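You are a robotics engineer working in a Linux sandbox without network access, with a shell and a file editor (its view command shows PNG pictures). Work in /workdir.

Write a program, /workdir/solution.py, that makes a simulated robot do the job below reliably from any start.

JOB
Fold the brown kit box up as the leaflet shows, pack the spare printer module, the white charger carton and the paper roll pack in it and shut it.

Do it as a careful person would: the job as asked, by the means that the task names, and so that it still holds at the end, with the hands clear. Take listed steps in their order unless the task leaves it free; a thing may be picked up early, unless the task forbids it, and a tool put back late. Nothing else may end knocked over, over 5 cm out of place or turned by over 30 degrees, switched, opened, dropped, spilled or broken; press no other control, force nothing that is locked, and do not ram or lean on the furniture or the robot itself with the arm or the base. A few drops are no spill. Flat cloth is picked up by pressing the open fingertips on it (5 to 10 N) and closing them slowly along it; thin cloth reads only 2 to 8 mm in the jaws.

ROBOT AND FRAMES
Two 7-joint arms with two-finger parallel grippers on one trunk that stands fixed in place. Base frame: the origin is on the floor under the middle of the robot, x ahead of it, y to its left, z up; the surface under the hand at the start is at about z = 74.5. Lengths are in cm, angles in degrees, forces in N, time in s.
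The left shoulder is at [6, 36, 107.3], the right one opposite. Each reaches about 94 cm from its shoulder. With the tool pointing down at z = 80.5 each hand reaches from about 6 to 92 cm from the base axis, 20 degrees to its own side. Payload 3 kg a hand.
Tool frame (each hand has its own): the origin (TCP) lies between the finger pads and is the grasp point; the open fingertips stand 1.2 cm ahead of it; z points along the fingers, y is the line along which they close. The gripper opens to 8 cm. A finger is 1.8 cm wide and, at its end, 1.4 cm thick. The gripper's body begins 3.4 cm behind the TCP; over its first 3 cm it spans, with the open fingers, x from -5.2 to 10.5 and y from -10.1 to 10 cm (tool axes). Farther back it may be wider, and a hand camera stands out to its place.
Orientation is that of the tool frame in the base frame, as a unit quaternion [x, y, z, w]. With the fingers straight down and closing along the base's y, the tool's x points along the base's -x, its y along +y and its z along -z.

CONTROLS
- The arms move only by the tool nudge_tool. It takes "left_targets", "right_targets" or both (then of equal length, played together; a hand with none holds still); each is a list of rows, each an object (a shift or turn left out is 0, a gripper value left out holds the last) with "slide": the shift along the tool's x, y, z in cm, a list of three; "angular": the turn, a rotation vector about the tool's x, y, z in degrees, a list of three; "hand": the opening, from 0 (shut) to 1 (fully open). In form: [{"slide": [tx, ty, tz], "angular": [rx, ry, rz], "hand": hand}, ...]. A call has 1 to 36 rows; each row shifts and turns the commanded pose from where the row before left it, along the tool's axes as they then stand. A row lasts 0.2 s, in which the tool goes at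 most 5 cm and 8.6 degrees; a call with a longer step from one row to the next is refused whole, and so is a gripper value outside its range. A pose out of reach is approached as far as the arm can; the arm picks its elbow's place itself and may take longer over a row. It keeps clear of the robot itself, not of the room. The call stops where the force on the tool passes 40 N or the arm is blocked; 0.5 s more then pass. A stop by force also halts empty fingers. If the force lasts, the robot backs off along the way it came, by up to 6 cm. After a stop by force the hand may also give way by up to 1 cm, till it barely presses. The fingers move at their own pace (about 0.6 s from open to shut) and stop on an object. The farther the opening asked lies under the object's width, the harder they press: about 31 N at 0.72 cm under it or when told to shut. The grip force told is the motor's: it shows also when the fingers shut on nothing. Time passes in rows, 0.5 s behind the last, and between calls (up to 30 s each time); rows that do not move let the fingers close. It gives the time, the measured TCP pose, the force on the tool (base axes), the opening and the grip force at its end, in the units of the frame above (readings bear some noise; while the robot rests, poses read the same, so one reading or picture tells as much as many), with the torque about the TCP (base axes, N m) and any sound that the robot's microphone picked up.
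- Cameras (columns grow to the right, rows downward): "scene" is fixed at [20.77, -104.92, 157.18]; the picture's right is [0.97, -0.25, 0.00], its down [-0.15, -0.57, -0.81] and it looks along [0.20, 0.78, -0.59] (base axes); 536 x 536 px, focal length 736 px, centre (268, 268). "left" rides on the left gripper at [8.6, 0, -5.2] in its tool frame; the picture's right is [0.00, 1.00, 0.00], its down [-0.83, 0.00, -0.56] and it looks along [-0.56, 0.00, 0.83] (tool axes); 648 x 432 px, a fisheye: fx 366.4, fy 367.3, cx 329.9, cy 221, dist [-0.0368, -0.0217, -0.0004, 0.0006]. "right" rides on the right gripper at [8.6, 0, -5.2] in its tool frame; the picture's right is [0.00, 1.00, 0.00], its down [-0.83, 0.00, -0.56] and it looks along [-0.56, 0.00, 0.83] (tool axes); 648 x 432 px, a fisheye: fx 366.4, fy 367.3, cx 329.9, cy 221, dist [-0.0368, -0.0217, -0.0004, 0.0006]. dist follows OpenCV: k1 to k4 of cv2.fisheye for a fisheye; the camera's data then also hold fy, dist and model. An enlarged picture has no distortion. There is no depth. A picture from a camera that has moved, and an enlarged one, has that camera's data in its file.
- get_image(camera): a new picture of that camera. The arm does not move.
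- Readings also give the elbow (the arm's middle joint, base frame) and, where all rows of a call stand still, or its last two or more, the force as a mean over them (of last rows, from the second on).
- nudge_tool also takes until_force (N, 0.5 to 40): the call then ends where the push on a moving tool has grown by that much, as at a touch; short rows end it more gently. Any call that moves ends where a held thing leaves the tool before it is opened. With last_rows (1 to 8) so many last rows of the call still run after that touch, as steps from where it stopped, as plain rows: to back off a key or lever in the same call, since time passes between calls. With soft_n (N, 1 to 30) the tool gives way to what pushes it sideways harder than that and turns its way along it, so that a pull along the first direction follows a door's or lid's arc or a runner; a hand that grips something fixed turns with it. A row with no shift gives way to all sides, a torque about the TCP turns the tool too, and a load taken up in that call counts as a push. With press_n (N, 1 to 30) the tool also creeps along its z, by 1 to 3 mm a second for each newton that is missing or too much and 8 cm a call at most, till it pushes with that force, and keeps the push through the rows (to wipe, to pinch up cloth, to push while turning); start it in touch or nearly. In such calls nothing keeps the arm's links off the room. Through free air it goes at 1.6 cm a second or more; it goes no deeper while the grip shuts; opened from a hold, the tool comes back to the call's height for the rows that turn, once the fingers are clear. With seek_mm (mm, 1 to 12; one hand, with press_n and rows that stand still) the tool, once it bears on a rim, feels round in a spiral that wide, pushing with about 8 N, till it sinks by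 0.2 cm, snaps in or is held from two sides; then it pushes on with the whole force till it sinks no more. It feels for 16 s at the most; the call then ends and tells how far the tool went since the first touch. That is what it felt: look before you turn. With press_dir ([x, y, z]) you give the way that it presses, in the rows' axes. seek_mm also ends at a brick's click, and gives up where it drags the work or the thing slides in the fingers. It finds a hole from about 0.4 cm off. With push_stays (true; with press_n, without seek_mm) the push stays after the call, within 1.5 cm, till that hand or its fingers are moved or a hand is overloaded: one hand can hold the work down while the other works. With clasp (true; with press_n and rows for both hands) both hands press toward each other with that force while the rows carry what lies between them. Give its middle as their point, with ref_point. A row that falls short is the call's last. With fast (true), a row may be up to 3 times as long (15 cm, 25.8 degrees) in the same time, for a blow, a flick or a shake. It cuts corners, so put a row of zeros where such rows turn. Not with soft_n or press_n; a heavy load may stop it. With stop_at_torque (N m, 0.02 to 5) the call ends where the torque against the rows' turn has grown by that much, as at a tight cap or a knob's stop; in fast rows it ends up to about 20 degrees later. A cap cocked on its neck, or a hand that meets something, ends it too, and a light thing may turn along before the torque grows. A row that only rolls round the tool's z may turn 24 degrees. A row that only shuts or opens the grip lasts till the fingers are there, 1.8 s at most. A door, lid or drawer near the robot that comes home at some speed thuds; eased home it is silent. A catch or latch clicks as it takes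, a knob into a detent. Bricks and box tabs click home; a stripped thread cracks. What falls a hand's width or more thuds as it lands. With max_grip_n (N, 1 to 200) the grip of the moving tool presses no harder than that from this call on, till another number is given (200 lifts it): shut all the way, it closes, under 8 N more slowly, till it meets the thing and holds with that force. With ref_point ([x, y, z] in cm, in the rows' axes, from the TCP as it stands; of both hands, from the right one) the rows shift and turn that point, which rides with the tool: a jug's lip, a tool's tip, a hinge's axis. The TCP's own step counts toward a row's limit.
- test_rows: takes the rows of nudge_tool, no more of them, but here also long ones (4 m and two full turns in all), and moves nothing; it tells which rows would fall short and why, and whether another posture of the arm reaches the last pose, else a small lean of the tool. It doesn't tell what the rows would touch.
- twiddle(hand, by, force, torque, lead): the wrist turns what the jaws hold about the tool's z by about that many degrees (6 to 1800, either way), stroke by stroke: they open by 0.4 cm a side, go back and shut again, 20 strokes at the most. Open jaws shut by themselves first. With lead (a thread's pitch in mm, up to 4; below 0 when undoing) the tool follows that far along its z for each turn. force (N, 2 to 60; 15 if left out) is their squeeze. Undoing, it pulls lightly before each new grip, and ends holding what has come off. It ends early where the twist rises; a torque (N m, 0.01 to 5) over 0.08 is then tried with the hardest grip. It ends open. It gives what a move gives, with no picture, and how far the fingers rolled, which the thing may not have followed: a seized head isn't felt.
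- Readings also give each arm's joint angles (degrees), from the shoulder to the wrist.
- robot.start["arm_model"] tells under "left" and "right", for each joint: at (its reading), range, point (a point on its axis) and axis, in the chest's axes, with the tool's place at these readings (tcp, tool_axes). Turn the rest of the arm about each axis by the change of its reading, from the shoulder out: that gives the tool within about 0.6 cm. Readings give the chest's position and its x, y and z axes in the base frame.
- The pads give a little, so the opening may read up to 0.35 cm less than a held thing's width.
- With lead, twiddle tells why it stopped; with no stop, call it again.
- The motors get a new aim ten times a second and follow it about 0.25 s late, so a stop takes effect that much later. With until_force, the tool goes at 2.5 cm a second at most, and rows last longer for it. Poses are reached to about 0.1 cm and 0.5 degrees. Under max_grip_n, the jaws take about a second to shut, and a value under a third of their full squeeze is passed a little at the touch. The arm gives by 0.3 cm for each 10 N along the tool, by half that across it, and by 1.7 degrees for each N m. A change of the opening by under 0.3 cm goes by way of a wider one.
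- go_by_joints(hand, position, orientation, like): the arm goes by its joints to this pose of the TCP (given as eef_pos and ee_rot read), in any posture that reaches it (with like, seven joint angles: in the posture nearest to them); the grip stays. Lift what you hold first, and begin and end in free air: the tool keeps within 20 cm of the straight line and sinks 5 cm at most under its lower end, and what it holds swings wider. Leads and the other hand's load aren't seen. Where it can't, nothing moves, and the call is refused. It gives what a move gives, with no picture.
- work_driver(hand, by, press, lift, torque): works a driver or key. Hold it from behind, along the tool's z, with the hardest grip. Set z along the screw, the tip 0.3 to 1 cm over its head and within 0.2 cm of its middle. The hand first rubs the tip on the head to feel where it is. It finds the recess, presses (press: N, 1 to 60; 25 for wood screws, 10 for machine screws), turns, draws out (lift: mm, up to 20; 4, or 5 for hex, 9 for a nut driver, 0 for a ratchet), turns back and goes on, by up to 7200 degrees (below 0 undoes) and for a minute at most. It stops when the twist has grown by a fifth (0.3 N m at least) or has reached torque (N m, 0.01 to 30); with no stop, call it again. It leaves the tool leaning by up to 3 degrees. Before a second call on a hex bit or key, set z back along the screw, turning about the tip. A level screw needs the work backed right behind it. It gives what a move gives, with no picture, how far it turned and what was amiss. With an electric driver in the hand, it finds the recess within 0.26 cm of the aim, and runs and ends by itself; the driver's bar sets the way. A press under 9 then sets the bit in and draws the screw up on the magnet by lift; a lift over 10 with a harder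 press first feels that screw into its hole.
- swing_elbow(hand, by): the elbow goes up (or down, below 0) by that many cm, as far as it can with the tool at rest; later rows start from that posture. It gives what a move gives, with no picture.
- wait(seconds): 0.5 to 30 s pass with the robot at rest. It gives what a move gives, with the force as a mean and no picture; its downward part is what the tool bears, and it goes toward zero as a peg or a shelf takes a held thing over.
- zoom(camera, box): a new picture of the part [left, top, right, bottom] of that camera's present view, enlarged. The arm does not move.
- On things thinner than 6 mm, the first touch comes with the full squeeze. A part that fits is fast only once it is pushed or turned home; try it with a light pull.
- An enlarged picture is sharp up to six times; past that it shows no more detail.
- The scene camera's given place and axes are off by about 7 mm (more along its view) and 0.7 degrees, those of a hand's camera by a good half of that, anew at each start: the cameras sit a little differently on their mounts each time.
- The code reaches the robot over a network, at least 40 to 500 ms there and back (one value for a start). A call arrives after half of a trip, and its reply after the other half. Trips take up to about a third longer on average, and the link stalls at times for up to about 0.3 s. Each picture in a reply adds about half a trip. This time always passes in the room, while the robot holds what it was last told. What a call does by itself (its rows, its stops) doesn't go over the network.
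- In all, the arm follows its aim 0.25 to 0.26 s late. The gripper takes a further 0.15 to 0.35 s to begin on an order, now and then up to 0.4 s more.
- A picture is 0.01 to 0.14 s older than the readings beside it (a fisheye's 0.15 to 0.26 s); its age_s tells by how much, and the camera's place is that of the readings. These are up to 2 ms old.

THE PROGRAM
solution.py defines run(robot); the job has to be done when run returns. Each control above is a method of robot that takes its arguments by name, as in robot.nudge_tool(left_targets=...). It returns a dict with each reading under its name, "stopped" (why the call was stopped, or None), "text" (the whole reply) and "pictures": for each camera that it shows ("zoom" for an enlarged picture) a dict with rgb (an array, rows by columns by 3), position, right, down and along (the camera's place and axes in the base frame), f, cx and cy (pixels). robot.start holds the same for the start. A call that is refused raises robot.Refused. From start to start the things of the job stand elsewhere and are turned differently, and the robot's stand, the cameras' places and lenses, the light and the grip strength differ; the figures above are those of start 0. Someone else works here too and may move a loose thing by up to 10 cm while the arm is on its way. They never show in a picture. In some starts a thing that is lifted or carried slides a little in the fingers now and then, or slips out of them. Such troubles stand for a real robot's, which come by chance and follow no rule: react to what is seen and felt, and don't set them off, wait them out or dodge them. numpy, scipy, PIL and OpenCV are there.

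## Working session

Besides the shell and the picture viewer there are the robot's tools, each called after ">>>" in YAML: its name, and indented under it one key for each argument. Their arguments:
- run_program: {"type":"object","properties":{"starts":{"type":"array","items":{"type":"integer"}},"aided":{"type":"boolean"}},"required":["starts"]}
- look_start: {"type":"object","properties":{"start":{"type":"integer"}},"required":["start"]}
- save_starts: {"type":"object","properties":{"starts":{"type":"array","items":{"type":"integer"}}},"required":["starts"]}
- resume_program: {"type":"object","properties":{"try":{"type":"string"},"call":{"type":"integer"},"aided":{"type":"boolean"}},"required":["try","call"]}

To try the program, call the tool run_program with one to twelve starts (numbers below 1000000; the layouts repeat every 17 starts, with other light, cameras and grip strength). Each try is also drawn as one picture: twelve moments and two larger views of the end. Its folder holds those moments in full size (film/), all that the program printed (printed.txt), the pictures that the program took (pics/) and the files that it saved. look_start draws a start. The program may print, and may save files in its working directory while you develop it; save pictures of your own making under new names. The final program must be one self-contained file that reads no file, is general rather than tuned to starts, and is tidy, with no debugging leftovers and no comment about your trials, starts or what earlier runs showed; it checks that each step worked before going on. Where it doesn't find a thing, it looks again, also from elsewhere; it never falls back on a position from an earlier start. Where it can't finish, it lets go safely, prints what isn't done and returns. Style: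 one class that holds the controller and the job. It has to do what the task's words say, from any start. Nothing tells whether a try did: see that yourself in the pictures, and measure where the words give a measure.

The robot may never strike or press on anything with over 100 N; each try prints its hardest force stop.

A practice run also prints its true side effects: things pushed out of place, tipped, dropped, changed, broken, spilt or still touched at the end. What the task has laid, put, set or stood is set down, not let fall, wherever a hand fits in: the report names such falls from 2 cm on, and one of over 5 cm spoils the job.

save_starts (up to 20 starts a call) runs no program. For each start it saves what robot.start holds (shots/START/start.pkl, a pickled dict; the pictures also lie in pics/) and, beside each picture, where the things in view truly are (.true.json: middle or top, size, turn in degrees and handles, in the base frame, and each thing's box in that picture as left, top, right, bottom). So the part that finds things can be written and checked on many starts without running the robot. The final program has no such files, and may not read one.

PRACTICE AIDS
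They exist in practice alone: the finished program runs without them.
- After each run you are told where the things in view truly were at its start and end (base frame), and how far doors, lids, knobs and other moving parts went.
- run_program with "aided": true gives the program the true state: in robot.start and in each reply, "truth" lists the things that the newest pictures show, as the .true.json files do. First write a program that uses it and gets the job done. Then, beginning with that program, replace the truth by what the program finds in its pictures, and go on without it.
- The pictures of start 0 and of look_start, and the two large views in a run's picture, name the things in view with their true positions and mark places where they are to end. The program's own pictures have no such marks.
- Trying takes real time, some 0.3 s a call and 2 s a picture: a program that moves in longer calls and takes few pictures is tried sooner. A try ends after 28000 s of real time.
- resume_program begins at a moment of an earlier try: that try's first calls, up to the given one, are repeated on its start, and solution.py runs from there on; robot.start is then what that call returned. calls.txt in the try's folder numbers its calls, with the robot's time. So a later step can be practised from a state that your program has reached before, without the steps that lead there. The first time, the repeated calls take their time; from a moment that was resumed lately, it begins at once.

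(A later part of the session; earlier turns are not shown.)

```bash
cd /workdir; cat src/c_see.py
```

```text
    # ------------------------------------------------------------------ seeing

    def shoot(self, hand, centre, half=40, height=0.):
        """Takes a picture with a hand's camera and redraws it as a map of the table around the centre.

        With a height, the map is of the plane that far over the table, which then stands in for it.
        """
        picture = self.robot.get_image(camera=hand)['pictures'][hand]
        opening = self.reply[f'{hand}_opening']
        shot = SimpleNamespace(hand=hand, corner=np.asarray(centre[:2], float) - half, picture=picture)
        shot.eye, shot.axes = self.camera(shot, self.mounts[hand])
        shot.eye[2] -= height
        classes, brownness = self.classify(picture['rgb'])
        for side in (-1, 1):
            finger = np.array([(x * width, side * (opening / 2 + y), z) for x in (-1, 1)
                               for width, thickness, z in ((.9, 1.4, 1.2), (1.3, 2.8, -3.4)) for y in (0, thickness)])
            outline = cv2.convexHull(project(picture, (finger - CAMERA) @ CAMERA_AXES)).astype(np.int32)
            cv2.fillConvexPoly(classes, outline, UNSEEN)
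            cv2.polylines(classes, [outline], True, UNSEEN, 44)
        steps = np.arange(0, 2 * half, CELL)
        cells = np.stack(np.broadcast_arrays(shot.corner[0] + steps, shot.corner[1] + steps[:, None], TABLE), -1)
        pixels = project(picture, (cells - shot.eye) @ shot.axes)
        shot.classes = cv2.remap(classes, pixels, None, cv2.INTER_NEAREST)
        shot.brownness = cv2.remap(brownness, pixels, None, cv2.INTER_LINEAR)
        shot.card = (shot.classes == BROWN).astype(np.float32) - (shot.classes == MAT)
        return shot

    @staticmethod
    def camera(shot, mount):
        """The camera's place and axes, with the shift and turn of its mount put right."""
        axes = np.column_stack([shot.picture[key] for key in ('right', 'down', 'along')])
        return (shot.picture['position'] + axes @ mount[:3],
                axes @ Rotation.from_rotvec(mount[3:], degrees=True).as_matrix())

    @staticmethod
    def classify(rgb):
        """Each pixel's colour class, and a measure that runs from -1 on the mat to 1 on card."""
        red, green, blue = np.moveaxis(cv2.GaussianBlur(rgb.astype(np.float32), (0, 0), .8) + 6, -1, 0)
        tint = np.stack([(green - red) / (green + red), (green - blue) / (green + blue)], -1)
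        bright = (red + green + blue) / 3
        on_mat = (tint[..., 0] > .08) & (tint[..., 1] > 0) & (bright > 35)
        on_card = (tint[..., 0] < -.03) & (tint[..., 1] > .07) & (tint[..., 1] < .25) & (bright > 50)
        mat = np.median(tint[on_mat], 0) if on_mat.sum() > 2000 else np.array([.2, .08])
        card = np.median(tint[on_card], 0) if on_card.sum() > 4000 else mat + [-.28, .05]
        grey = (mat + card) / 2 - [.06, .105]
        samples = [mat, card, grey, mat + [.16, .1], grey + [.3, -.25], grey + [-.08, .55], grey + [-.5, 0]]
        classes = np.argmin([np.sum((tint - sample) ** 2, -1) for sample in samples], 0).astype(np.uint8) + MAT
        lit = np.median(bright[on_mat]) if on_mat.any() else bright.mean()
        brownness = (1 - 2 * (tint[..., 0] - card[0]) / (mat[0] - card[0])).astype(np.float32)
        near_mat, near_card = (cv2.dilate(np.uint8(classes == kind), np.ones((7, 7))) > 0 for kind in (MAT, BROWN))
        blurred = (classes == PALE) & near_mat & near_card  # where the two mix, they look grey
        classes[blurred] = np.where(brownness[blurred] > 0, BROWN, MAT)
        classes[(classes == PALE) & (bright < .62 * lit) | (bright < .22 * lit)] = DARK
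        return classes, brownness

    @staticmethod
    def fill(shot, bodies, shape=None, corner=None):
        """The cells of a map that convex bodies, given by their corners, cover."""
        mask = np.zeros(shape or shot.classes.shape, np.uint8)
        for corners in bodies:
            cells = (shadow(corners.reshape(-1, 3), shot.eye) - (shot.corner if corner is None else corner)) / CELL
            cv2.fillConvexPoly(mask, cv2.convexHull(np.round(cells * 16).astype(np.int32)), 1, shift=4)
        return mask

    def silhouette(self, shot, place, folds, panels=PANELS, floor=0.):
        return self.fill(shot, [placed(prism(PANELS[name][3], CARD) @ axes.T + shift + floor * UP, place)
                                for name, (axes, shift) in folded(folds).items() if name in panels])

    def rim(self, place, folds):
        """Points along all panels' edges, on both faces of the card, and the edges' directions."""
        points, directions = [], []
        for name, (axes, shift) in folded(folds).items():
            spots, along = self.rim_spots[name]
            points.append(spots @ axes.T + shift)
            directions.append(along @ axes.T)
        return placed(np.concatenate(points, 1), place), np.concatenate(directions) @ turn(UP, place[2]).T

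    @staticmethod
    def spots_along(outline):
        spots, along = [], []
        for start, end in zip(outline, np.roll(outline, -1, 0)):
            length = np.linalg.norm(end - start)
            for distance in np.arange(.45, length - .4, .5):
                spots.append(start + (end - start) * distance / length)
                along.append((*(end - start) / length, 0))
        return prism(spots, CARD), np.array(along)

    def match_edges(self, shot, place, folds, reach):
        """Pairs the model's outline with the places where card gives way to the mat."""
        def read(cells, where, order=0):
            return map_coordinates(cells, np.moveaxis((where - shot.corner) / CELL, -1, 0)[::-1], order=order)

        points, directions = self.rim(place, folds)
        seen = shadow(points, shot.eye)
        normals = (shadow(points[0] + .01 * directions, shot.eye) - seen[0])[:, ::-1] * [1, -1]
        lengths = np.linalg.norm(normals, axis=1, keepdims=True)
        normals /= np.maximum(lengths, 1e-9)
        covered, middle = self.silhouette(shot, place, folds), seen.mean(0)
        normals[read(covered, middle + .45 * normals) > 0] *= -1
        outer = np.where((np.sum((seen[1] - seen[0]) * normals, 1) > 0)[:, None], seen[1], seen[0])
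        free = lengths[:, 0] > .003
        for distance in (.2, .5, .9):
            free &= read(covered, outer + distance * normals) == 0
        for distance in (-.9, .9):
            free &= np.isin(read(shot.classes, outer + distance * normals), (MAT, BROWN))
        offsets = np.arange(-reach - .4, reach + .45, .1)
        lines = outer[:, None] + offsets[:, None] * normals[:, None]
        value, kind = read(shot.brownness, lines, 1), read(shot.classes, lines)
        crossing = (value[:, 4:-5] > 0) & (value[:, 5:-4] <= 0) & (kind[:, 1:-8] == BROWN) & (kind[:, 9:] == MAT)
        nearest = np.argmin(np.where(crossing, np.abs(offsets[4:-5]), np.inf), 1) + 4
        index = np.flatnonzero(free & crossing.any(1))
        inside, outside = value[index, nearest[index]], value[index, nearest[index] + 1]
        found = lines[index, nearest[index]] + (.1 * inside / (inside - outside))[:, None] * normals[index]
        rays = (np.column_stack([found, np.full(len(found), TABLE)]) - shot.eye) @ shot.axes
        return SimpleNamespace(index=index, normals=normals[index], rays=rays, wanted=int(free.sum()))

    def fit_box(self, shots, place, folds, hands=()):
        """Refines the box's place, its bent creases and the mounts of these hands' cameras from the outline.

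        Returns them with the share of the outline that lies where the model has it.
        """
        loose = [name for name, angle in folds.items() if angle]
        start = np.concatenate([place, [folds[name] for name in loose], *(self.mounts[hand] for hand in hands)])
        stiffness = (.12 / np.concatenate([[50.] * 3, [6.] * len(loose), [.5] * 6 * len(hands)])) ** 2

        def unpack(values):
            mounts = dict(zip(hands, values[3 + len(loose):].reshape(-1, 6)))
            return values[:3], {**folds, **dict(zip(loose, values[3:]))}, {**self.mounts, **mounts}

        def gaps(values):
            place, folds, mounts = unpack(values)
            points, result = self.rim(place, folds)[0], []
            for shot, match in zip(shots, matches):
                eye, axes = self.camera(shot, mounts[shot.hand])
                away = shadow(points[:, match.index], eye) - shadow(eye + match.rays @ axes.T, eye)
                result.append(np.sum(away * match.normals, -1).max(0))
            return np.concatenate(result)

        values = start
        for reach in (1.6, 1., .6, .3):
            matches = [self.match_edges(shot, *unpack(values)[:2], reach + .6 * bool(hands)) for shot in shots]
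            if sum(len(match.index) for match in matches) < 30:
                return (*unpack(start), 0.)
            for _ in range(2):
                gap, slopes = gaps(values), approx_fprime(values, gaps, .001)
                weighted = slopes.T / (1 + (3 * gap / reach) ** 2)
                values = values - np.linalg.solve(weighted @ slopes + np.diag(stiffness),
                                                  weighted @ gap + stiffness * (values - start))
        return (*unpack(values), np.sum(np.abs(gaps(values)) < .25) / sum(match.wanted for match in matches))

    def search_box(self, shot, headings):
        """The place, anywhere on the map, at which the box in its present shape covers the most card."""
        def coarse(cells):
            return cv2.resize(cells.astype(np.float32), None, fx=.25, fy=.25, interpolation=cv2.INTER_AREA)

        card, best = cv2.copyMakeBorder(coarse(shot.card), *[20] * 4, cv2.BORDER_CONSTANT, value=0), None
        middle = shot.corner + CELL * len(shot.card) / 2
        for heading in headings:
            mask = coarse(self.silhouette(shot, (*middle, heading), self.folds))
            left, top, width, height = cv2.boundingRect((mask > 0).astype(np.uint8))
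            scores = cv2.matchTemplate(card, mask[top:top + height, left:left + width], cv2.TM_CCORR)
            _, score, _, spot = cv2.minMaxLoc(scores)
            if best is None or score > best[0]:
                best = score, np.array([*(middle + 4 * CELL * (np.subtract(spot, (left, top)) - 20)), heading])
        return best[1]

    def scan_creases(self, shot, place, unsure):
        """The folds, with those angles of the unsure creases at which the box covers the most card."""
        def merit(folds):
            return (np.sum(shot.card * self.silhouette(shot, place, folds)) * CELL ** 2
                    - .03 * sum(abs(folds[name] - self.folds[name]) for name in unsure))

        folds = self.folds
        if 'back wall' in unsure:
            folds = max(({**folds, 'back wall': wall, 'lid': lid} for wall in np.arange(1., 92, 9)
                         for lid in np.arange(1., 100, 9)), key=merit)
        for name in unsure:
            folds = max(({**folds, name: angle} for angle in np.arange(-31. if 'ear' in name.split() else 1., 112, 4)),
                        key=merit)
        return folds

    def locate(self, shot, *unsure):
        """Finds the box in a shot, with the angles of the unsure creases; tells whether it was found."""
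        def guesses():
            yield self.fit_box([shot], self.place, self.folds)[0]
            yield self.place
            yield self.fit_box([shot], self.search_box(shot, self.place[2] + np.arange(-45, 46, 3)), self.folds)[0]

        fits = []
        for guess in guesses():
            fits.append(self.fit_box([shot], guess, self.scan_creases(shot, guess, unsure)))
            if fits[-1][3] > .9:
                break
        place, folds, _, share = max(fits, key=lambda fit: fit[3])
        if share > .84:
            self.place = place
            self.folds.update({name: folds[name] for name in ('back wall', 'lid', *unsure)})
        return share > .84

    def find_thing(self, shot, name, near=None, within=14., floor=0.):
        """A thing's place (x, y, heading of its first side) in a shot, or None."""
        classes = shot.classes
        pale, neutral = classes == PALE, np.isin(classes, (PALE, DARK))
        if name == MODULE:
            evidence = disc_mean(classes == DARK, 2.8) / .7
        elif name == CARTON:
            evidence = (.6 * disc_mean(pale | (classes == BLUE), 2.6) - 2 * disc_mean(classes == GREEN, 3.5)
                        + np.minimum(.4, 4 * disc_mean(classes == BLUE, 3.5)))
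        else:
            evidence = np.minimum(disc_mean(classes == GREEN, 3.2) / .35, disc_mean(pale, 3.2) / .25).clip(0, 1.2)
        ring = (disc_mean(neutral, 8) * 64 - disc_mean(neutral, 6) * 36) / 28
        allowed = np.zeros_like(classes)
        if np.any(classes == MAT):
            mat = cv2.morphologyEx((classes == MAT).astype(np.uint8), cv2.MORPH_OPEN, np.ones((9, 9)))
            cv2.fillConvexPoly(allowed, cv2.convexHull(cv2.findNonZero(mat)), 1)
        if near is not None:
            seen = (shadow(np.array([*near[:2], TABLE + 2]), shot.eye) - shot.corner) / CELL
            allowed &= cv2.circle(np.zeros_like(classes), seen.astype(int).tolist(), int(within / CELL), 1, -1)
        _, score, _, spot = cv2.minMaxLoc((evidence - 1.5 * ring) * allowed)
        if score < .4:
            return None
        return self.fit_thing(shot, name, shot.corner + CELL * np.array(spot), floor)

    def fit_thing(self, shot, name, spot, floor, headings=range(0, 180, 15)):
        """The place at which a thing, seen about a spot of the map, covers its own colours best, or None."""
        body, height = body_of(name), THINGS[name].size[2]
        size, corner = int(18 / CELL), spot - 9
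        centre = ((corner - shot.corner) / CELL + (size - 1) / 2).tolist()

        def patch(cells):
            return cv2.getRectSubPix(cells.astype(np.float32), (size, size), centre)

        own = {MODULE: (DARK, PALE, YELLOW), CARTON: (PALE, BLUE, DARK), ROLLS: (PALE, GREEN, DARK)}[name]
        signs = cv2.GaussianBlur(patch(np.isin(shot.classes, own) - np.abs(shot.card)), (0, 0), 1.5)

        def cover(place):
            return self.fill(shot, [placed(body + floor * UP, place)], signs.shape, corner)

        def misfit(place):
            return -np.sum(signs * cover(place))

        middle = spot + (shot.eye[:2] - spot) * (floor + height / 2) / (shot.eye[2] - TABLE)
        starts = sorted(((*middle, heading) for heading in headings), key=misfit)[:4]
        place = min((minimize(misfit, start, method='Nelder-Mead', options=dict(
            initial_simplex=start + np.vstack([np.zeros(3), np.diag([.6, .6, 8])]), xatol=.03, fatol=2))
            for start in starts), key=lambda result: result.fun).x
        if name == ROLLS:
            band = np.argwhere(patch(shot.classes == GREEN) * cover(place) > .5)[:, ::-1]
            if len(band) > 20 and np.var(band @ level(place[2])[:2]) < np.var(band @ level(place[2] + 90)[:2]):
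                place[2] += 90
        return place if -misfit(place) > .4 * cover(place).sum() else None

    @staticmethod
    def borders(shots, before, after):
        """The points at which, going away from the robot, one colour class gives way to another."""
        points = []
        for shot in shots:
            first, second = (np.isin(shot.classes, kinds) for kinds in (before, after))
            step = first[:, :-12] & first[:, 3:-9] & second[:, 8:-4] & second[:, 12:]
            points.append(shot.corner + CELL * (np.argwhere(step[::4])[:, ::-1] * [1, 4] + [6, 0]))
        return np.concatenate(points)

    def find_leaflet(self, shots):
        """The ends of the leaflet's foot, the right one first, or None."""
        points = self.borders(shots, (MAT,), (PALE,))
        points = points[(points[:, 0] > 50) & (points[:, 0] < 90) & (points[:, 1] > -62)]
        best = points[:0]
        for heading in range(-40, 41):
            depth = points @ level(heading)[:2]
            counts, edges = np.histogram(depth, np.arange(0, 130, .5))
            middle = edges[np.argmax(np.convolve(counts, [1, 2, 1], 'same'))] + .25
            if np.sum(np.abs(depth - middle) < .75) > len(best):
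                best = points[np.abs(depth - middle) < .75]
        if len(best) < 60:
            return None
        line, ends = np.polyfit(best[:, 1], best[:, 0], 1), np.percentile(best[:, 1], [1, 99])
        return np.column_stack([np.polyval(line, ends), ends])

    def find_table_edge(self, shots):
        """The x at which the table begins."""
        points = self.borders(shots, (PALE, DARK), (MAT,))
        points = points[(points[:, 0] < 48) & (points[:, 1] > -55)]
        counts, edges = np.histogram(points[:, 0], np.arange(0, 50, 1.5))
        return edges[np.argmax(counts)] + .75
```

```bash
cd /workdir; sed -n 1,380p src/d_job.py
```

```text
    # ------------------------------------------------------------------ looking

    @staticmethod
    def viewpoint(target, distance, heading=180., lean=30.):
        """The tool pose, with open fingers, whose camera looks at a point of the table from this distance."""
        axes = pointing_down(level(heading), level(heading), -lean)
        eye = np.array([*target[:2], TABLE]) - distance * axes @ CAMERA_AXES[:, 2]
        return eye - axes @ CAMERA, axes, WIDEST

    def look(self, hand, target, distance, heading=180., lean=30., half=40., clear=False):
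        """Takes a shot of the table around the target; with clear, the other hand makes way."""
        goals = {other: self.standby(other) for other in HANDS if clear}
        self.travel(exact=False, **{**goals, hand: self.viewpoint(target, distance, heading, lean)})
        self.untwist()
        return self.shoot(hand, target, half)

    def is_free(self, hand):
        return not self.holding and not self.pinning[hand]

    def look_at_box(self, *unsure, middle=(0, -7), heading=180., lean=30.):
        """Measures the box's place and the angles of the unsure creases, from farther away if need be."""
        target = placed((*middle, 0), self.place)
        for distance, swing in ((38, 0), (46, 35), (50, -35)):
            shot = self.look('right', target, distance, heading + swing, lean, clear=self.is_free('left'))
            if self.locate(shot, *unsure):
                return shot
        raise RuntimeError('the box is not to be seen')

    def survey(self):
        """Finds the blank, the leaflet and the table's edge, and how both cameras sit on their mounts."""
        self.travel(exact=False, left=self.viewpoint((52, 20), 52, lean=15), right=self.viewpoint((52, -26), 52, lean=15))
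        shots = [self.shoot('right', (52, -22), 45), self.shoot('left', (52, 5))]
        for heading in (270, 350):
            place = self.search_box(shots[0], np.arange(-90, 90, 3))
            shots.append(self.look('right', placed((0, -7, 0), place), 38, heading, 25))
        self.travel(exact=False, right=self.standby('right'), left=self.viewpoint((52, 2), 52, lean=15))
        shots.append(self.shoot('left', (52, -5)))
        shots.append(self.look('left', placed((0, 6, 0), place), 32, 100, 20))
        place, _, mounts, share = self.fit_box(shots, place, self.folds, HANDS)
        if share < .8:
            return False
        self.place, self.mounts = place, mounts
        self.leaflet = self.find_leaflet(shots)
        edge = self.find_table_edge(shots)
        self.stations = {name: self.station(place, reach, edge) for name, (place, reach) in STATIONS.items()}
        return True

    def past_leaflet(self, points):
        """How far points stand past the leaflet's leaning face; negative ones are clear of it."""
        if self.leaflet is None:
            return np.full(len(points), -np.inf)
        along = unit(self.leaflet[1] - self.leaflet[0])
        offsets = points[:, :2] - self.leaflet.mean(0)
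        beside = np.abs(offsets @ along) - np.linalg.norm(self.leaflet[1] - self.leaflet[0]) / 2 - 1
        return np.minimum(offsets @ [along[1], -along[0]] - LEAFLET_SLOPE * (points[:, 2] - TABLE), -beside)

    def station(self, place, reach, edge):
        """Shifts a work station so that the box bears on the table and the work clears the leaflet."""
        place = np.array([max(place[0], edge + 9), *place[1:]], float)
        while self.past_leaflet(placed(reach, place)).max() > -.3 and place[0] > edge + 7:
            place[0] -= .25
        return place

    def look_for_things(self, names):
        """Finds these things on the table, from other places too if need be; gives the first shot."""
        missing, first = set(names), None
        for target, heading in (((52, 14), 180), ((58, 0), 180), ((50, 26), 180), ((50, 8), 100), ((45, -12), 150)):
            shot = self.look('left', target, 48, heading, 15, clear=True)
            first = first or shot
            for name in sorted(missing):
                place = self.find_thing(shot, name)
                if place is not None:
                    self.things[name] = place
                    missing.remove(name)
            if not missing:
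                return first
        raise RuntimeError(f'not to be seen: {", ".join(sorted(missing))}')

    def look_at_thing(self, name):
        """Measures a thing's place from close by."""
        for _ in range(3):
            target = self.things[name]
            away = target[:2] - SHOULDER['left']
            far = np.linalg.norm(away) > 66
            heading = 180 + np.degrees(np.arctan2(away[1], away[0])) * far
            shot = self.look('left', target, 28, heading, 3 if far else 22, half=24, clear=True)
            place = self.find_thing(shot, name, near=target)
            if place is None:
                self.look_for_things([name])
                continue
            self.things[name] = place
            if np.linalg.norm(place[:2] - target[:2]) < 4:
                return
        raise RuntimeError(f'the {name} is not to be seen from close by')

    # ------------------------------------------------------------------ carrying things

    def crowding(self, name, fingers):
        """How far the corners of two fingers beside a thing reach into other things and the tray's walls."""
        depth = 0.
        for other in self.things.keys() - {name}:
            local = (fingers - placed((0, 0, 0), self.things[other])) @ turn(UP, self.things[other][2])
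            depth += max(0, .3 - (np.abs(local[..., :2]) - np.divide(THINGS[other].size[:2], 2)).max(-1).min())
        if self.folds['front wall'] > 80:
            for corners in (fingers - placed((0, 0, 0), self.place)) @ self.axes:
                outside = (np.abs(corners[:, :2]) - (9.66, 7.55)).max(1)
                between_ears = np.all(np.abs(corners[:, 0]) < 3.4) and np.all(corners[:, 1] < 0)
                depth += max(0, .4 + min(outside.max(), -outside.min())) * (not between_ears)
        return depth

    def grasps(self, name, wide=False):
        """The ways to grip a thing where it lies, the best first; the cost grows with what is in the way."""
        thing, place, options = THINGS[name], self.things[name], []
        for quarter in range(0, 4, 1 if wide else 2):
            heading = (place[2] + 90 * quarter + 60) % 360 - 60
            camera, width = level(heading), thing.size[1 - quarter % 2]
            homeward = np.array([*SHOULDER['left'] - place[:2], 0])
            lean = np.clip(3.5 * (np.linalg.norm(homeward) - 76), 0, 16)
            axes = pointing_down(camera, camera * np.sign(camera @ homeward), lean)
            tip = np.array([*place[:2], TABLE + thing.size[2] - thing.depth]) - thing.off * camera * (not wide)
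            opening = min(WIDEST, width + 1.6)
            fingers = tip + np.array([[(x, side * (opening / 2 + y), 0) for x in (-1, 1) for y in (0, 1.9)]
                                      for side in (-1, 1)]) @ axes.T
            cost = (max(0, self.past_leaflet(tip + (HAND_OUTLINE - TIP) @ axes.T).max() + 1)
                    + self.crowding(name, fingers) + lean / 8 * (1 - abs(camera @ unit(homeward))) + 3 * (heading < -15))
            options.append(SimpleNamespace(
                name=name, cost=cost, liking=cost + .3 * (quarter % 2) + abs(heading - 180) / 900, heading=heading,
                lean=lean, pose=(tip - axes @ TIP, axes), width=width, opening=opening, across=quarter % 2))
        return sorted(options, key=lambda option: option.liking)

    def is_awkward(self, name):
        """Tells whether a thing lies so that it cannot be gripped in the way in which it is packed."""
        grasp = self.grasps(name)[0]
        return grasp.cost > .2 or grasp.lean > 0

    def shift_of(self, name):
        """How far a thing under the left fingers has moved and turned since it was measured."""
        place, height = self.things[name], THINGS[name].size[2]
        shot = self.shoot('left', place, 16, height)
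        # Neither pale things behind it nor the tray's walls before it must draw the fit away.
        shot.classes *= self.fill(shot, [placed(body_of(name, .3) - height * UP, place)])
        shot.card *= 1 - self.silhouette(shot, self.place, self.folds, ('near side', 'far side', 'front wall'), -height)
        seen = self.fit_thing(shot, name, shadow(placed(height / 2 * DOWN, place), shot.eye), -height, place[2:])
        if seen is None:
            return np.full(3, np.inf)
        return np.array([*(seen - place)[:2], (seen[2] - place[2] + 90) % 180 - 90])

    def pick(self, grasp):
        """Grips a thing and lifts it, over the tray's walls once these are up."""
        name, (position, axes) = grasp.name, grasp.pose
        self.fly('left', (position + (THINGS[name].depth + 1) * UP, axes, grasp.opening))
        if np.any(np.abs(self.shift_of(name)) > (.8, .8, 12)):
            raise RuntimeError(f'the {name} is no longer where it was seen')
        if self.go('left', grasp.pose, step=.5, until_force=5) and self.pose('left')[0][2] > position[2] + .4:
            raise RuntimeError(f'a finger met something beside the {name}')
        if abs(self.grip('left', 0, max_grip_n=20) - grasp.width) > .5:
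            self.grip('left', grasp.opening, max_grip_n=200)
            raise RuntimeError(f'the {name} was not between the fingers')
        self.load = grasp
        self.shift('left', self.lift() * UP, step=2)

    def lift(self):
        return 6.4 if self.folds['front wall'] > 80 else 4.

    def set_down(self, grasp, pose):
        """Carries the gripped thing level to over a pose, lowers it till it stands and lets go."""
        (position, axes), (goal, goal_axes) = self.aim['left'], pose
        height = grasp.pose[0][2] + self.lift()
        self.go('left', (np.array([*position[:2], height]), axes), step=2)
        if self.leaflet is not None and position[0] > self.leaflet[1, 0] - 3:
            self.go('left', (np.array([self.leaflet[1, 0] - 3, position[1], height]), axes), step=3)
        self.travel(0., left=(np.array([*goal[:2], height]), goal_axes))
        if abs(self.reply['left_opening'] - grasp.width) > 1:
            raise RuntimeError(f'the {grasp.name} slipped out')
        self.go('left', (np.array([*goal[:2], height - .3]), goal_axes), step=.5)
        self.go('left', (goal + .5 * DOWN, goal_axes), step=.3, until_force=3)
        if self.load and self.pose('left')[0][2] > goal[2] + 1.8:
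            raise RuntimeError(f'the {grasp.name} met something on its way down')
        self.load = None
        self.grip('left', grasp.width + .6, max_grip_n=200)
        self.shift('left', 7 * UP, step=1.5)

    def clearances(self, points):
        """How far points lie outside the part of the table that the box and the fingers will sweep."""
        corners = [placed([(x, y, 0) for x in (-wide, wide) for y in (-33, front)], place) for place, wide, front in (
            (self.place, 13, 17), (self.stations['near side'], 17, 19.5), (self.stations['walls'], 17, 23),
            (self.stations['lid'], 14, 12))]
        area = cv2.convexHull(np.concatenate(corners)[:, :2].astype(np.float32))
        return np.array([-cv2.pointPolygonTest(area, (float(x), float(y)), True) for x, y, *_ in points])

    def put_aside(self, name, shot):
        """Moves a thing to the nearest free spot of the mat in a shot, turned so that it is easy to grip."""
        self.look_at_thing(name)
        own = self.fill(shot, [placed(body_of(name, 1.5), self.things[name])])
        room = cv2.erode(((shot.classes == MAT) | (own > 0)).astype(np.uint8),
                         np.ones((int(9 / CELL), int(9.5 / CELL))), borderValue=0)
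        spots = shot.corner + 8 * CELL * np.argwhere(room[::8, ::8])[:, ::-1]
        spots = [spot for spot, clearance in zip(spots, self.clearances(spots))
                 if clearance > 5.2 and 30 < np.linalg.norm(spot - SHOULDER['left']) < 70
                 and self.past_leaflet(np.array([[*spot, TABLE]]))[0] < -12
                 and all(np.linalg.norm(spot - place[:2]) > 9 for other, place in self.things.items() if other != name)]
        if not spots:
            raise RuntimeError(f'there is no room to put the {name} aside')
        spot = min(spots, key=lambda spot: np.linalg.norm(spot - self.things[name][:2]))
        grasp = self.grasps(name, wide=True)[0]
        heading = min((90, 270) if grasp.across else (0, 180), key=lambda angle: abs(angle - grasp.heading))
        spin, (position, axes) = turn(UP, heading - grasp.heading), grasp.pose
        offset = position - [*self.things[name][:2], 0]
        self.pick(grasp)
        self.set_down(grasp, (np.array([*spot, 0]) + spin @ offset, spin @ axes))
        self.things[name] = np.array([*spot, heading - 90 * grasp.across])

    def clear_the_way(self):
        """Moves aside each thing that lies in the work area or could not be packed from where it lies."""
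        for _ in range(7):
            shot = self.look_for_things(THINGS)
            in_the_way = dict(zip(self.things, self.clearances(self.things.values()) < 4.4))
            names = [name for name in THINGS if in_the_way[name] or self.is_awkward(name)]
            if not names:
                return True
            self.put_aside(min(names, key=lambda name: self.grasps(name, wide=True)[0].liking - in_the_way[name]), shot)
        return False

    # ------------------------------------------------------------------ folding the tray

    def is_at(self, station, short=(1.3, 1.3, 3)):
        error = self.place - self.stations[station]
        return np.all(error < (1.3, 1.3, 3)) and np.all(-error < short)

    def slide(self, station):
        """Brings the box to a station and lets go of it. The flat blank may stop short of the leaflet's side."""
        goal = self.stations[station].copy()
        if self.folds['near side'] < 8:
            for _ in range(4):
                if self.is_at(station, (2.5, 1.5, 7.5)):
                    return
                if self.drag(goal):
                    goal -= np.clip(self.place - self.stations[station], (0, -1, 0), (1, 1, 2))
            raise RuntimeError('the blank does not slide to its station')
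        if self.folds['near side'] > 65 and not self.is_at(station):
            self.carry(station)
            self.release()
            self.shift('left', 7 * UP)

    def drag(self, goal):
        """Slides the flat blank, caged between the shut fingers in two of its inner corners.

        Tells whether the fingers went the whole way.
        """
        nook = np.array([9.2, -28.65, 0])
        tight = self.past_leaflet(placed(nook + (HAND_OUTLINE - CAMERA_CORNER) @ pointing_down(-X).T, self.place)).max()
        corners = {'left': (pointing_down(-X), BACK_CORNER, np.array([-9.35, 14.95, 0]), Y - X),
                   'right': (pointing_down(-X, -X, 12 * (tight > -1.5)), CAMERA_CORNER, nook, X - Y)}
        sag = dict.fromkeys(HANDS, 0.)

        def cage(play, height):
            return {hand: (*self.put(axes, edge, corner + play * away + (height + sag[hand]) * UP), 0)
                    for hand, (axes, edge, corner, away) in corners.items()}

        def lead(play, height, way=np.zeros(3), rows=1):
            poses = []
            for _ in range(rows):
                self.place = self.place + way / rows
                poses.append(cage(play, height))
            met = self.move(**{hand: [pose[hand] for pose in poses] for hand in HANDS},
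                            step=.3 if rows == 1 else 2, until_force=12)
            for hand in HANDS:
                sag[hand] += .5 * (self.aim[hand][0][2] - self.pose(hand)[0][2] - sag[hand])
            return met

        self.travel(**cage(.8, 1.2))
        way = goal - self.place
        count = int(np.linalg.norm(way * (1, 1, .5)) / 4) + 1
        stages = [(.8, .5), (.8, .2), (.2, .15), *[(.2, .15, way / count, 10)] * count]
        halted = any(lead(*stage) for stage in stages)
        self.move(**{hand: [(self.aim[hand][0] + self.axes @ (.8 * corners[hand][3] + rise * UP), self.aim[hand][1])
                            for rise in (.2, 1.2)] for hand in HANDS}, step=.3, until_force=40)
        self.look_at_box()
        return not halted

    def peel(self, hand, hinge, outward, length, top, lean, force):
        """Lifts a panel that lies flat on the table by its edge.

        The fingers push against the edge, walk it up by rocking from one to the other, get under it and rise.
        """
        gap, half = 2., 2.4
        flat = pointing_down(outward)
        along = flat[:, 1]
        first, second = BACK_CORNER + half * Y, BACK_CORNER - half * Y
        twist, rock = np.degrees(.13 / half), np.degrees(.3 / half)

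        def axes(roll, yaw, leaning=0.):
            return (turn(np.cross(UP, outward), leaning) @ turn(np.cross(outward, along), yaw * twist)
                    @ turn(np.cross(along, UP), roll * rock) @ flat)

        def height():
            return min(self.where(hand, (x, y, 1.24), True)[2] for x in (-.9, .9) for y in (-half, half))

        start = np.array([*(hinge + (length + .5) * outward + half * along)[:2], .7])
        self.fly(hand, (*self.put(axes(0, 1), first, start), gap))
        self.shift(hand, (.32 - height()) * UP, step=.2, rest=1)
        for _ in range(5):
            self.shift(hand, (.11 - height()) * UP, step=.12, rest=1)
            if self.shift(hand, -1.4 * outward, step=.15, until_force=2.5) and height() < .19:
                break
            self.shift(hand, (start - self.where(hand, first)) @ outward * outward, step=.3)
        else:
            raise RuntimeError('the edge of the card was not felt')
        self.stay(hand, 2, **self.pressing(hand, -outward, force))
        edge, pivot, way = self.where(hand, first) @ outward, self.where(hand, second), []
        for roll, yaw, give in ((.35, 1, .05), (.7, 1, .15), (1, 1, .25), (1, .4, .4), (1, 0, .6), (1, -.4, .4), (1, -1, .25)):
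            tool = axes(roll, yaw)
            behind = max(0, outward @ tool @ (second - first))
            way.append(self.put(tool, second, pivot + outward * (edge - pivot @ outward - give / length + behind)))
        self.go(hand, *way, **self.pressing(hand, -outward, force))
        contact, lowest, way = second - .5 * UP, np.degrees(.6 / length), []
        origin = self.where(hand, contact)
        for part in np.linspace(0, 1, 10)[1:]:
            inward, rise = np.subtract(cos_sin(lowest + part * (top - lowest)), cos_sin(lowest)) * length
            way.append(self.put(axes(max(0, 1 - 1.5 * part), -min(1, 3 - 3 * part), lean * part), contact,
                                origin + (inward - .1 * rise) * outward + rise * UP))
        self.go(hand, *way, rest=1, **self.pressing(hand, -outward, force))

    def fold_side(self, side):
        """Creases a side well past upright, so that it springs back to upright."""
        sign, name = SIDES[side], f'{side} side'
        worker, holder = HANDS if side == 'near' else HANDS[::-1]
        self.slide(name)
        outward, hinge = sign * X, np.array([9.66 * sign, -5.5 * sign, CARD / 2])

        def under(angle, radius, lean):
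            cos, sin = cos_sin(angle)
            return self.put(pointing_down(outward, outward, lean), BACK_CORNER,
                            hinge + radius * (cos * outward + sin * UP) + CARD / 2 * (sin * outward - cos * UP))

        holding = pointing_down(-outward, -outward, 15 if side == 'near' else 0)
        self.travel(**{worker: self.put(pointing_down(outward), TIP, (17 * sign, -11 * sign, 11)),
                       holder: self.put(holding, TIP, (-6 * sign, 5.5 * sign, 11))})
        self.pin(holder, (-5 * sign, 4.4 * sign), holding, 4.8, 22)
        if self.folds[name] < 35:
            self.peel(worker, hinge, outward, 5.05 * cos_sin(self.folds[name])[0], 36, 20, 6)
        else:
            self.fly(worker, (*under(15, 6, 20), 2.))
        self.go(worker, *map(under, np.linspace(40, 161, 16), np.linspace(4.3, 4.2, 16), np.linspace(20, 28, 16)),
                step=1.5, rest=41)
        self.go(worker, *map(under, np.linspace(135, 75, 5), np.linspace(4.2, 4.6, 5), np.linspace(28, 15, 5)), step=1.5)
        self.shift(worker, (2 * sign, -5.5 * sign, 8))
        self.unpin(holder)
        self.folds.update({name: 90., f'{side} back ear': -25., f'{side} front ear': -25.})
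        self.look_at_box(name)
        return self.folds[name] > 83

    def swing_ear(self, hand, pose_at, clearance):
        """Sweeps an ear well past square with the shut fingers and lets it spring back."""
        self.fly(hand, (*pose_at(0, clearance), 0), 10.)
        self.go(hand, *map(pose_at, np.linspace(0, 156, 12)), step=1.2, rest=15)
        self.go(hand, *map(pose_at, (130, 110, 90, 75, 60)), step=1.5)

    def fold_front_ear(self, side):
        """Folds an ear in, then nudges its side, which has leant out meanwhile, back to upright."""
        sign, name = SIDES[side], f'{side} front ear'

        def pose_at(angle, clearance=0.):
            mirror = np.array([sign, 1, 1])
            facing = level(max(angle, 45)) * mirror
            return self.put(pointing_down(facing, facing, np.interp(angle, (30, 90, 130), (10, 6, 0))), TIP,
                            ((9.66, 7.55, 1.3) + 4 * level(angle + 90) + (1.04 + clearance) * level(angle)) * mirror)

        self.slide(name if side == 'far' else 'walls')
        self.travel(left=self.put(pointing_down(-X), TIP, (-8, 18, 13)))
        self.pin('right', (4, -20), pointing_down(-Y), WIDEST, 16)
        self.swing_ear('left', pose_at, 4.2)
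        self.shift('left', 5.5 * UP)
        self.go('left', *(self.put(pointing_down(sign * X), BACK_CORNER, (x * sign, 5, z))
                          for x, z in ((12.5, 7), (12.5, 3.8), (11, 3.8))))
        self.shift('left', -2 * sign * X, step=.3, until_force=2.5)
        self.shift('left', 1.5 * sign * X, step=.5)
        self.unpin('right')
        self.folds[name] = 88.
        self.look_at_box(name)
```

```bash
cd /workdir; sed -n 380,760p src/d_job.py
```

```text
        self.look_at_box(name)
        return self.folds[name] > 45

    def fork(self, toward, camera, finger, where, lean, gap):
        """The pose with the inner tip of the finger behind (-1) or ahead (1) at a place, and the opening."""
        side = finger * np.sign(pointing_down(camera)[:, 1] @ toward)
        return *self.put(pointing_down(camera, toward, lean), TIP + side * gap / 2 * Y, where), gap

    def fold_front_wall(self):
        """Raises the front wall, rolls its inner wall over the ears and presses the tabs into their slots."""
        def behind_inner_wall(wall, bend, distance, lean):
            return self.put(pointing_down(Y, Y, lean), BACK_CORNER, (0, 7.88, CARD / 2) + 5.12 * upright(wall)
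                            + .7 * upright(wall + bend / 2) + distance * upright(wall + bend)
                            + CARD / 2 * upright(wall + bend - 90))

        def astride(y, z, lean, gap=4.3):
            return self.fork(Y, -X, -1, (-3.3, y, z), lean, gap)

        if self.folds['front wall'] < 80:
            self.clicks = 0
        elif self.clicks >= 2:
            return True
        self.slide('walls')
        self.pin('right', (4, -10.5), pointing_down(-X, Y, .5), WIDEST, 20)
        if self.folds['front wall'] < 20:
            self.peel('left', np.array([0, 7.88, CARD / 2]), Y, 10.77, 30, 20, 5)
            self.go('left', *(behind_inner_wall(wall, bend, 3.5, lean) for wall, bend, lean in (
                (28, 20, 20), (38, 25, 20), (50, 32, 18), (65, 40, 15), (80, 48, 15), (88, 58, 15), (88, 75, 15),
                (88, 92, 15))), step=1., rest=3)
            if np.linalg.norm(self.force('left')) < 2:
                raise RuntimeError('the front wall slipped off the fingers')
            self.go('left', *(behind_inner_wall(wall, bend, 3.5, 15) for wall, bend in ((80, 65), (60, 50), (38, 30))),
                    step=1.5)
            self.shift('left', (0, 2, 5))
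        self.fly('left', astride(15.5, 7.2, 20), 13.)
        self.go('left', *(astride(*stage) for stage in (
            (11, 8, 20), (8, 8.4, 20), (6.5, 7.7, 20), (5.2, 6.6, 20), (4.3, 5.4, 20), (4.1, 4.2, 12), (4, 2.8, 5),
            (4, 2, 0))), step=.7, rest=1)
        self.press_down('right', 5)  # lets the box settle between the jaws
        for gap, z in ((3.3, 1.5), (2.3, 1.), (1.4, 1.)):  # the fingertip stays on the inner wall's face
            self.go('left', astride(8.2 - gap, z, 0, gap), step=.3, rest=3)
        self.go('left', astride(7.55, 1.1, 0, 0), rest=4, max_grip_n=200)
        if .6 < self.reply['left_opening'] < 3:
            for _ in range(3):
                if self.clicks < 2:
                    self.go('left', astride(6.1, 1.3, -2, 3.), rest=3, max_grip_n=200)
                    self.go('left', astride(7.6, 1.3, -2, 0), rest=6)
                    self.stay('left', 14, **self.pressing('left', DOWN, 27))
                    self.stay('left', 10, max_grip_n=15, **self.pressing('left', DOWN, 25))
        self.grip('left', 3.2 if self.clicks else 6., max_grip_n=200)
        self.shift('left', 5.5 * UP, step=1.5, exact=False)
        self.unpin('right')
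        self.folds['front wall'] = 90.
        self.look_at_box('front wall')
        return self.clicks > 0 and self.folds['front wall'] > 80

    def fold_back_ear(self, side):
        sign, name = SIDES[side], f'{side} back ear'

        def pose_at(angle, clearance=0.):
            mirror = np.array([sign, -1, 1])
            facing = np.clip(angle, 80, 120) if side == 'near' else 85
            cos, sin = cos_sin(angle - facing)
            return self.put(pointing_down(level(facing) * mirror * sign), TIP, mirror * (
                (9.66, 7.55, 2.6) + 3.6 * level(angle + 90) + (.14 + .9 * cos + 2.1 * abs(sin) + clearance) * level(angle)))

        if side == 'near':
            self.slide('walls')
            self.pin('right', (6, -27), pointing_down(-X, X, 15), 5.6, 14)
            self.swing_ear('left', pose_at, 3.3)
            self.unpin('right')
        else:
            self.carry(name)
            self.press_down('left', 22)
            self.swing_ear('right', pose_at, 3.3)
        self.folds[name] = 87.
        self.look_at_box(name, middle=(0, -13))
        return self.folds[name] > 60

    # ------------------------------------------------------------------ holding the tray

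    def relax(self):
        """Takes the load off the left hand as it pinches a wall."""
        self.pinning['left'] = 0
        for _ in range(2):
            if np.linalg.norm(self.force('left')) > 3:
                position, axes = self.aim['left']
                self.go('left', (position + self.force('left') * (.015, .015, .028), axes), rest=2, until_force=40)
        self.sync('left')

    def release(self):
        self.relax()
        self.grip('left', 3.2)
        self.holding = False

    def carry(self, station):
        """Pinches the front wall, or before that is up the near side, and slides the box to a station."""
        if not self.holding:
            camera, spot = (-X, (-5, 7.55, 2)) if self.folds['front wall'] > 80 else (Y, (-9.6, 0, 2))
            self.travel(right=self.standby('right'))
            self.fly('left', (*self.put(pointing_down(camera), TIP, spot), 3.6), 9.)
            self.holding = True
            if not (.6 < self.grip('left', 0, max_grip_n=200) < 1.3 or camera is Y):
                raise RuntimeError('the front wall was not between the fingers')
        self.relax()
        if not self.is_at(station):
            point, axes = self.where('left'), self.axes.T @ self.aim['left'][1]
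            self.place = self.stations[station].copy()
            self.go('left', self.put(axes, np.zeros(3), point + .1 * UP), step=1.5, swing=3, rest=2)
            self.look_at_box(middle=(0, -13))
            self.relax()

    def tip_tray(self, angle):
        """Tips the pinched tray about its front edge, so that the lid leaves the table; gives the level pose."""
        self.relax()
        point, axes = self.where('left') + .1 * UP, self.axes.T @ self.aim['left'][1]
        tilt, edge = turn(-X, angle), 8 * Y
        self.go('left', self.put(tilt @ axes, np.zeros(3), edge + tilt @ (point - edge)), swing=2, rest=2)
        return self.put(axes, np.zeros(3), point)

    # ------------------------------------------------------------------ the lid

    def behind_lid(self, wall, lid, distance, lean=45., up_finger=0.):
        """The right hand's pose behind the lid, at a distance from its crease, for angles of wall and lid."""
        axes, normal = pointing_down(-Y, -Y, lean), upright(270 - wall - lid)
        point, proud = (BACK_CORNER - up_finger * UP, 0.) if up_finger else (TIP, .9 * abs(axes[:, 0] @ normal))
        return self.put(axes, point, (3, -7.88, CARD / 2) + 5.17 * upright(180 - wall)
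                        + distance * upright(180 - wall - lid) + (CARD / 2 + proud) * normal)

    def push_lid(self, *stages, **orders):
        self.go('right', *(self.behind_lid(*stage) for stage in stages), **orders)

    def approach_lid(self, stage, height=14.):
        position, axes = self.behind_lid(*stage)
        self.fly('right', (position - 4.5 * self.axes @ Y, axes, 6.), height)
        self.go('right', (position, axes), step=1, rest=1)

    def raise_back_wall(self, distance, *further):
        """Slides down behind the half-raised lid to near its crease and pushes the back wall upright.

        The fingers wipe to and fro on the way, or their friction would buckle the lid's crease.
        """
        stages = [(57, 35, distance), (58, 35, 10), (63, 35, 2.8), (77, 31, 3.2), (89, 30, 3.6), *further]
        rows = rows_along(self.aim['right'], [self.behind_lid(*stage) for stage in stages], .7, 8.)
        self.go('right', *((position + (1.5 if leg % 2 else -3.5) * self.axes @ X, axes)
                           for leg, (_, position, axes) in enumerate(rows)), rows[-1][1:], step=1.7, rest=6)

    def fold_back_wall(self):
        """Raises the back wall against the ears, then lays the lid out again for its wings and flap."""
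        self.carry('far wing')
        level_pose = self.tip_tray(9)
        self.approach_lid((9, 5, 19.1, 35, 2.6))
        self.go('left', level_pose, swing=2, rest=2)
        self.press_down('left', 22)
        self.push_lid(*((wall, .65 * wall, 19.1, 35, 2.6) for wall in (15, 24, 33)),
                      *((wall, .65 * wall, 16.1, 40) for wall in (42, 49, 56)), step=1.5, rest=1)
        self.raise_back_wall(15.5)
        raised = np.linalg.norm(self.force('right')) > .6
        self.push_lid((72, 30, 4), (66, 30, 9), (55, 28, 13, 40), (32, 16, 17, 40), step=2)
        self.shift('right', -5 * Y)
        arc = [self.put(pointing_down(-X), TIP, (0, -7.88, CARD) + 19 * upright(180 - angle))
               for angle in (76, 60, 45, 30, 15, 1.5)]
        self.fly('right', (*arc[0], 0), 27.)
        self.go('right', *arc[1:], step=1.5, rest=8)
        self.shift('right', 9 * UP, step=2)
        self.folds.update({'back wall': 2., 'lid': 6.})
        self.look_at_box(middle=(0, -13))
        return raised

    def pinch_over(self, crease, outward, camera, height):
        """Bends a panel of the lid by shutting the leaning jaws on its edge and rolling them over."""
        def jaws(lean, z=height, out=0.):
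            return self.put(turn(-X, 10) @ pointing_down(camera, outward, lean), TIP + 2.2 * UP,
                            crease + z * UP + out * outward + .25 * Y)

        level_pose = self.tip_tray(7)
        self.fly('right', (*jaws(30, 8, 1.3), WIDEST))
        self.go('right', jaws(30, out=1.3), jaws(30), step=1, rest=1)
        self.grip('right', 0)
        self.go('right', *map(jaws, (15, 0, -15, -30)), swing=5, rest=1)
        self.go('right', jaws(0), jaws(15), (*jaws(15), 5.), swing=6, rest=3)
        self.go('left', level_pose, swing=2, rest=2)

    def fold_wing(self, side):
        """Creases a wing of the lid nearly flat, so that it springs back to square."""
        outward, name = SIDES[side] * X, f'{side} wing'
        crease = 9.2 * outward - 22 * Y

        def ahead(out, z, lean):
            return self.fork(outward, -Y, 1, crease + out * outward + z * UP, lean, 5.)

        self.carry('far wing' if side == 'far' else 'lid')
        if self.folds[name] < 45:
            self.pinch_over(crease, outward, -Y, 2.)
        else:
            self.fly('right', ahead(3.8, 3, 0), 10.)
        self.press_down('left', 26)
        self.go('right', ahead(2.2, 3.8, 0), ahead(0, 3.8, -8), ahead(-2.2, 3.3, -10), step=.8, rest=1)
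        self.go('right', ahead(-3.6, 2.2, -7), ahead(-4.4, 1.2, -4), step=.6, rest=15)
        self.go('right', ahead(-3.5, 3, -4), ahead(-1, 5, -4), ahead(.5, 7, 0), ahead(.5, 12, 0), step=1.5)
        self.folds[name] = 92.
        self.look_at_box(name, middle=(0, -16))
        return self.folds[name] > 85

    def fold_flap(self):
        """Creases the flap only part of the way: its spring against the front wall keeps the lid shut."""
        self.carry('lid')
        self.pinch_over(-27.85 * Y, -Y, -X, 3.)
        self.shift('right', 9 * UP, step=1.5)
        self.folds['flap'] = 62.
        self.look_at_box('flap', middle=(0, -16))
        return self.folds['flap'] > 35

    # ------------------------------------------------------------------ packing and shutting

    def is_packed(self, name):
        """Tells whether a thing was last seen in its place in the tray."""
        place, wanted = self.things[name], placed((*THINGS[name].place, 0), self.place)
        askew = (place[2] - self.place[2] + 90) % 180 - 90
        return np.linalg.norm(place[:2] - wanted[:2]) < .9 and abs(askew) < 10

    def pack(self, name):
        thing = THINGS[name]
        if self.holding:
            self.release()
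            self.look_at_box()
        self.look_at_thing(name)
        if self.is_packed(name):
            return True
        if self.is_awkward(name):
            self.put_aside(name, self.look_for_things([name]))
            self.look_at_thing(name)
        grasp = self.grasps(name)[0]
        self.pick(grasp)
        tip = (thing.place[0] + thing.off, thing.place[1], CARD + thing.size[2] - thing.depth)
        self.set_down(grasp, self.put(pointing_down(-X), TIP, tip))
        self.things[name] = np.array([*placed((*thing.place, 0), self.place)[:2], self.place[2]])
        shot = self.look('left', self.place, 32)
        if not self.locate(shot):
            self.look_at_box()
        place = self.find_thing(shot, name, near=self.things[name], floor=CARD)
        if place is None:
            return False
        self.things[name] = place
        return self.is_packed(name)

    def block_tray(self):
        """Holds the tray by the top of its front wall, with the left hand leant out of the lid's way."""
        if np.any(np.abs(self.place - self.stations['lid']) > (2.5, 2.5, 6)):
            self.slide('lid')
        self.travel(right=self.standby('right'))
        position, axes = self.put(pointing_down(Y, Y, 42), CAMERA_CORNER, (-4, 7.9, 6.1))
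        self.fly('left', (position + .5 * UP, axes, 1.6))
        self.sync('left')
        self.go('left', (position, axes), rest=1)
        self.touch_down('left', 18)

    def lift_lid(self):
        """Swings the lid upright by the crease of its flap, then walks the two fingers over that crease."""
        def rocked(distance, ahead, lower):
            position, axes = self.behind_lid(56, 38, distance, 40, .2)
            spin = self.axes @ turn(UP, 14 * ahead) @ turn(Y, 14 * lower) @ self.axes.T
            return position + (axes - spin @ axes) @ BACK_CORNER, spin @ axes

        wall = self.folds['back wall']
        lid = max(self.folds['lid'], 9 - wall)
        self.approach_lid((wall, lid, 14.8, 35, .2), 26.)
        self.push_lid(*((*angles, 14.8, 35, .2) for angles in ((15, 22), (30, 27), (43, 32))
                        if sum(angles) > wall + lid), (56, 38, 14.8, 35, .2), step=1.5, rest=1)
        self.sync('right')
        self.go('right', rocked(14.8, -1, 0), rocked(13.8, -1, 1), rocked(13.8, 1, 1), rocked(12.8, 1, 0), swing=5)

    def shut(self):
        """Swings the lid over, tucks the flap in behind the front wall and presses the lid home."""
        def on_flap(lid, flap, distance):
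            return self.fork(Y, -X, 1, (-2, -7.88, 5.31) + 14.8 * upright(lid) + distance * upright(lid - flap)
                             + CARD / 2 * upright(lid - flap + 90), 27, 4.)

        def backstop(y, z):
            return self.put(pointing_down(-Y, -Y, 30), BACK_CORNER, (3, y, z))

        self.look_at_box(middle=(0, -13))
        self.block_tray()
        self.lift_lid()
        self.folds.update({'back wall': 20., 'lid': 30.})
        self.raise_back_wall(12.5, (89, 43, 5))
        self.unpin('left')
        self.shift('left', (0, 7, 3.5))
        self.push_lid((88, 53, 5), (88, 63, 5), step=.4, rest=1)
        position, axes, gap = on_flap(45, 62, 3)
        self.go('left', (position + self.axes @ (-2, 8, -1), axes, gap), (position + self.axes @ (-4, 7, 9), axes), rest=2)
        self.folds.update({'back wall': 89., 'lid': 60.})
        if not self.locate(self.shoot('left', self.place), 'lid') or self.folds['lid'] < 30:
            raise RuntimeError('the lid is not seen leaning over the tray')
        self.push_lid((88, 63, 5), step=.4, rest=1)
        position, axes, gap = on_flap(45, 62, 3)
        self.go('left', (position + self.axes @ (0, 2, 0), axes), rest=1)
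        self.sync('left')
        self.go('left', *(on_flap(lid, 62, 3) for lid in (38, 31, 23)), step=1, rest=1)
        self.shift('right', (0, -.7, 1.2), step=.6)
        self.go('right', backstop(-9.5, 7.5), backstop(-9.5, 4.2), step=1, rest=1)
        self.sync('left', 'right')
        self.go('right', backstop(-8.02, 4.2), step=.5, rest=1)
        for bend in (111, 121):
            if not self.go('left', *(on_flap(*stage) for stage in (
                    (23, 80, 2.8), (22, 95, 2.6), (21, bend, 2.5), (17, bend, 2.5), (13, bend - 3, 2.5))),
                    step=.3, rest=2, until_force=9):
                break
            self.go('left', on_flap(22, 95, 2.6), step=.5)
        else:
            raise RuntimeError('the flap does not go in behind the front wall')
        rear = self.where('left', TIP - gap / 2 * Y)
        self.go('left', self.fork(Y, -X, -1, rear, 10, gap), self.fork(Y, -X, -1, rear - .8 * UP, -4, gap), swing=4, rest=1)
        self.shift('left', (5.1 - self.where('left', TIP)[2]) * UP, step=.3, until_force=10)
        self.shift('left', 4 * UP, step=.5)
        self.shift('right', -3 * Y, step=.5)
        self.folds.update({'back wall': 88., 'lid': 94., 'flap': 86.})
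        self.look_at_box('lid', middle=(0, 3), heading=265., lean=5.)
        return self.folds['back wall'] + self.folds['lid'] > 176

    # ------------------------------------------------------------------ the job

    def steps(self):
        """The job in its order: what is to be done, the method, its arguments and the creases that it bends."""
        return [
            ('find the blank', self.survey, (), ()),
            ('clear the work area', self.clear_the_way, (), ()),
            *((f'fold the {side} side', self.fold_side, (side,), (f'{side} side',)) for side in SIDES),
            *((f'fold the {side} front ear', self.fold_front_ear, (side,), (f'{side} front ear',))
              for side in ('far', 'near')),
            ('fold and lock the front wall', self.fold_front_wall, (), ('front wall',)),
            *((f'fold the {side} back ear', self.fold_back_ear, (side,), (f'{side} back ear',)) for side in SIDES),
            ('fold the back wall', self.fold_back_wall, (), ('back wall', 'lid')),
            ('fold the far wing', self.fold_wing, ('far',), ('far wing',)),
            ('fold the flap', self.fold_flap, (), ('flap',)),
            ('fold the near wing', self.fold_wing, ('near',), ('near wing',)),
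            *((f'pack the {name}', self.pack, (name,), ()) for name in THINGS),
            ('shut the lid', self.shut, (), ('back wall', 'lid', 'flap')),
        ]

    def attempt(self, what, step, arguments, creases):
        """Does a step till its check is met; after a mishap it lets go and looks at the box anew."""
        for _ in range(4):
            try:
                if step(*arguments):
                    return True
                print(f'{what}: did not take')
            except Exception as trouble:
                print(f'{what}: {trouble}')
                self.recover(creases)
        return False

    def recover(self, creases):
        for _ in range(2):
            try:
                self.let_go()
                if self.stations:
                    self.look_at_box(*creases)
                return
            except Exception as trouble:
                print(f'while letting go: {trouble}')

    def work(self):
        steps = self.steps()
        while steps and self.attempt(*steps[0]):
            steps.pop(0)
        try:
            self.let_go()
        except Exception as trouble:
            print(f'while letting go: {trouble}')
        print(f'Not done: {"; ".join(step[0] for step in steps)}.' if steps else 'The box is folded, packed and shut.')


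def run(robot):
    KitBoxPacker(robot).work()
```

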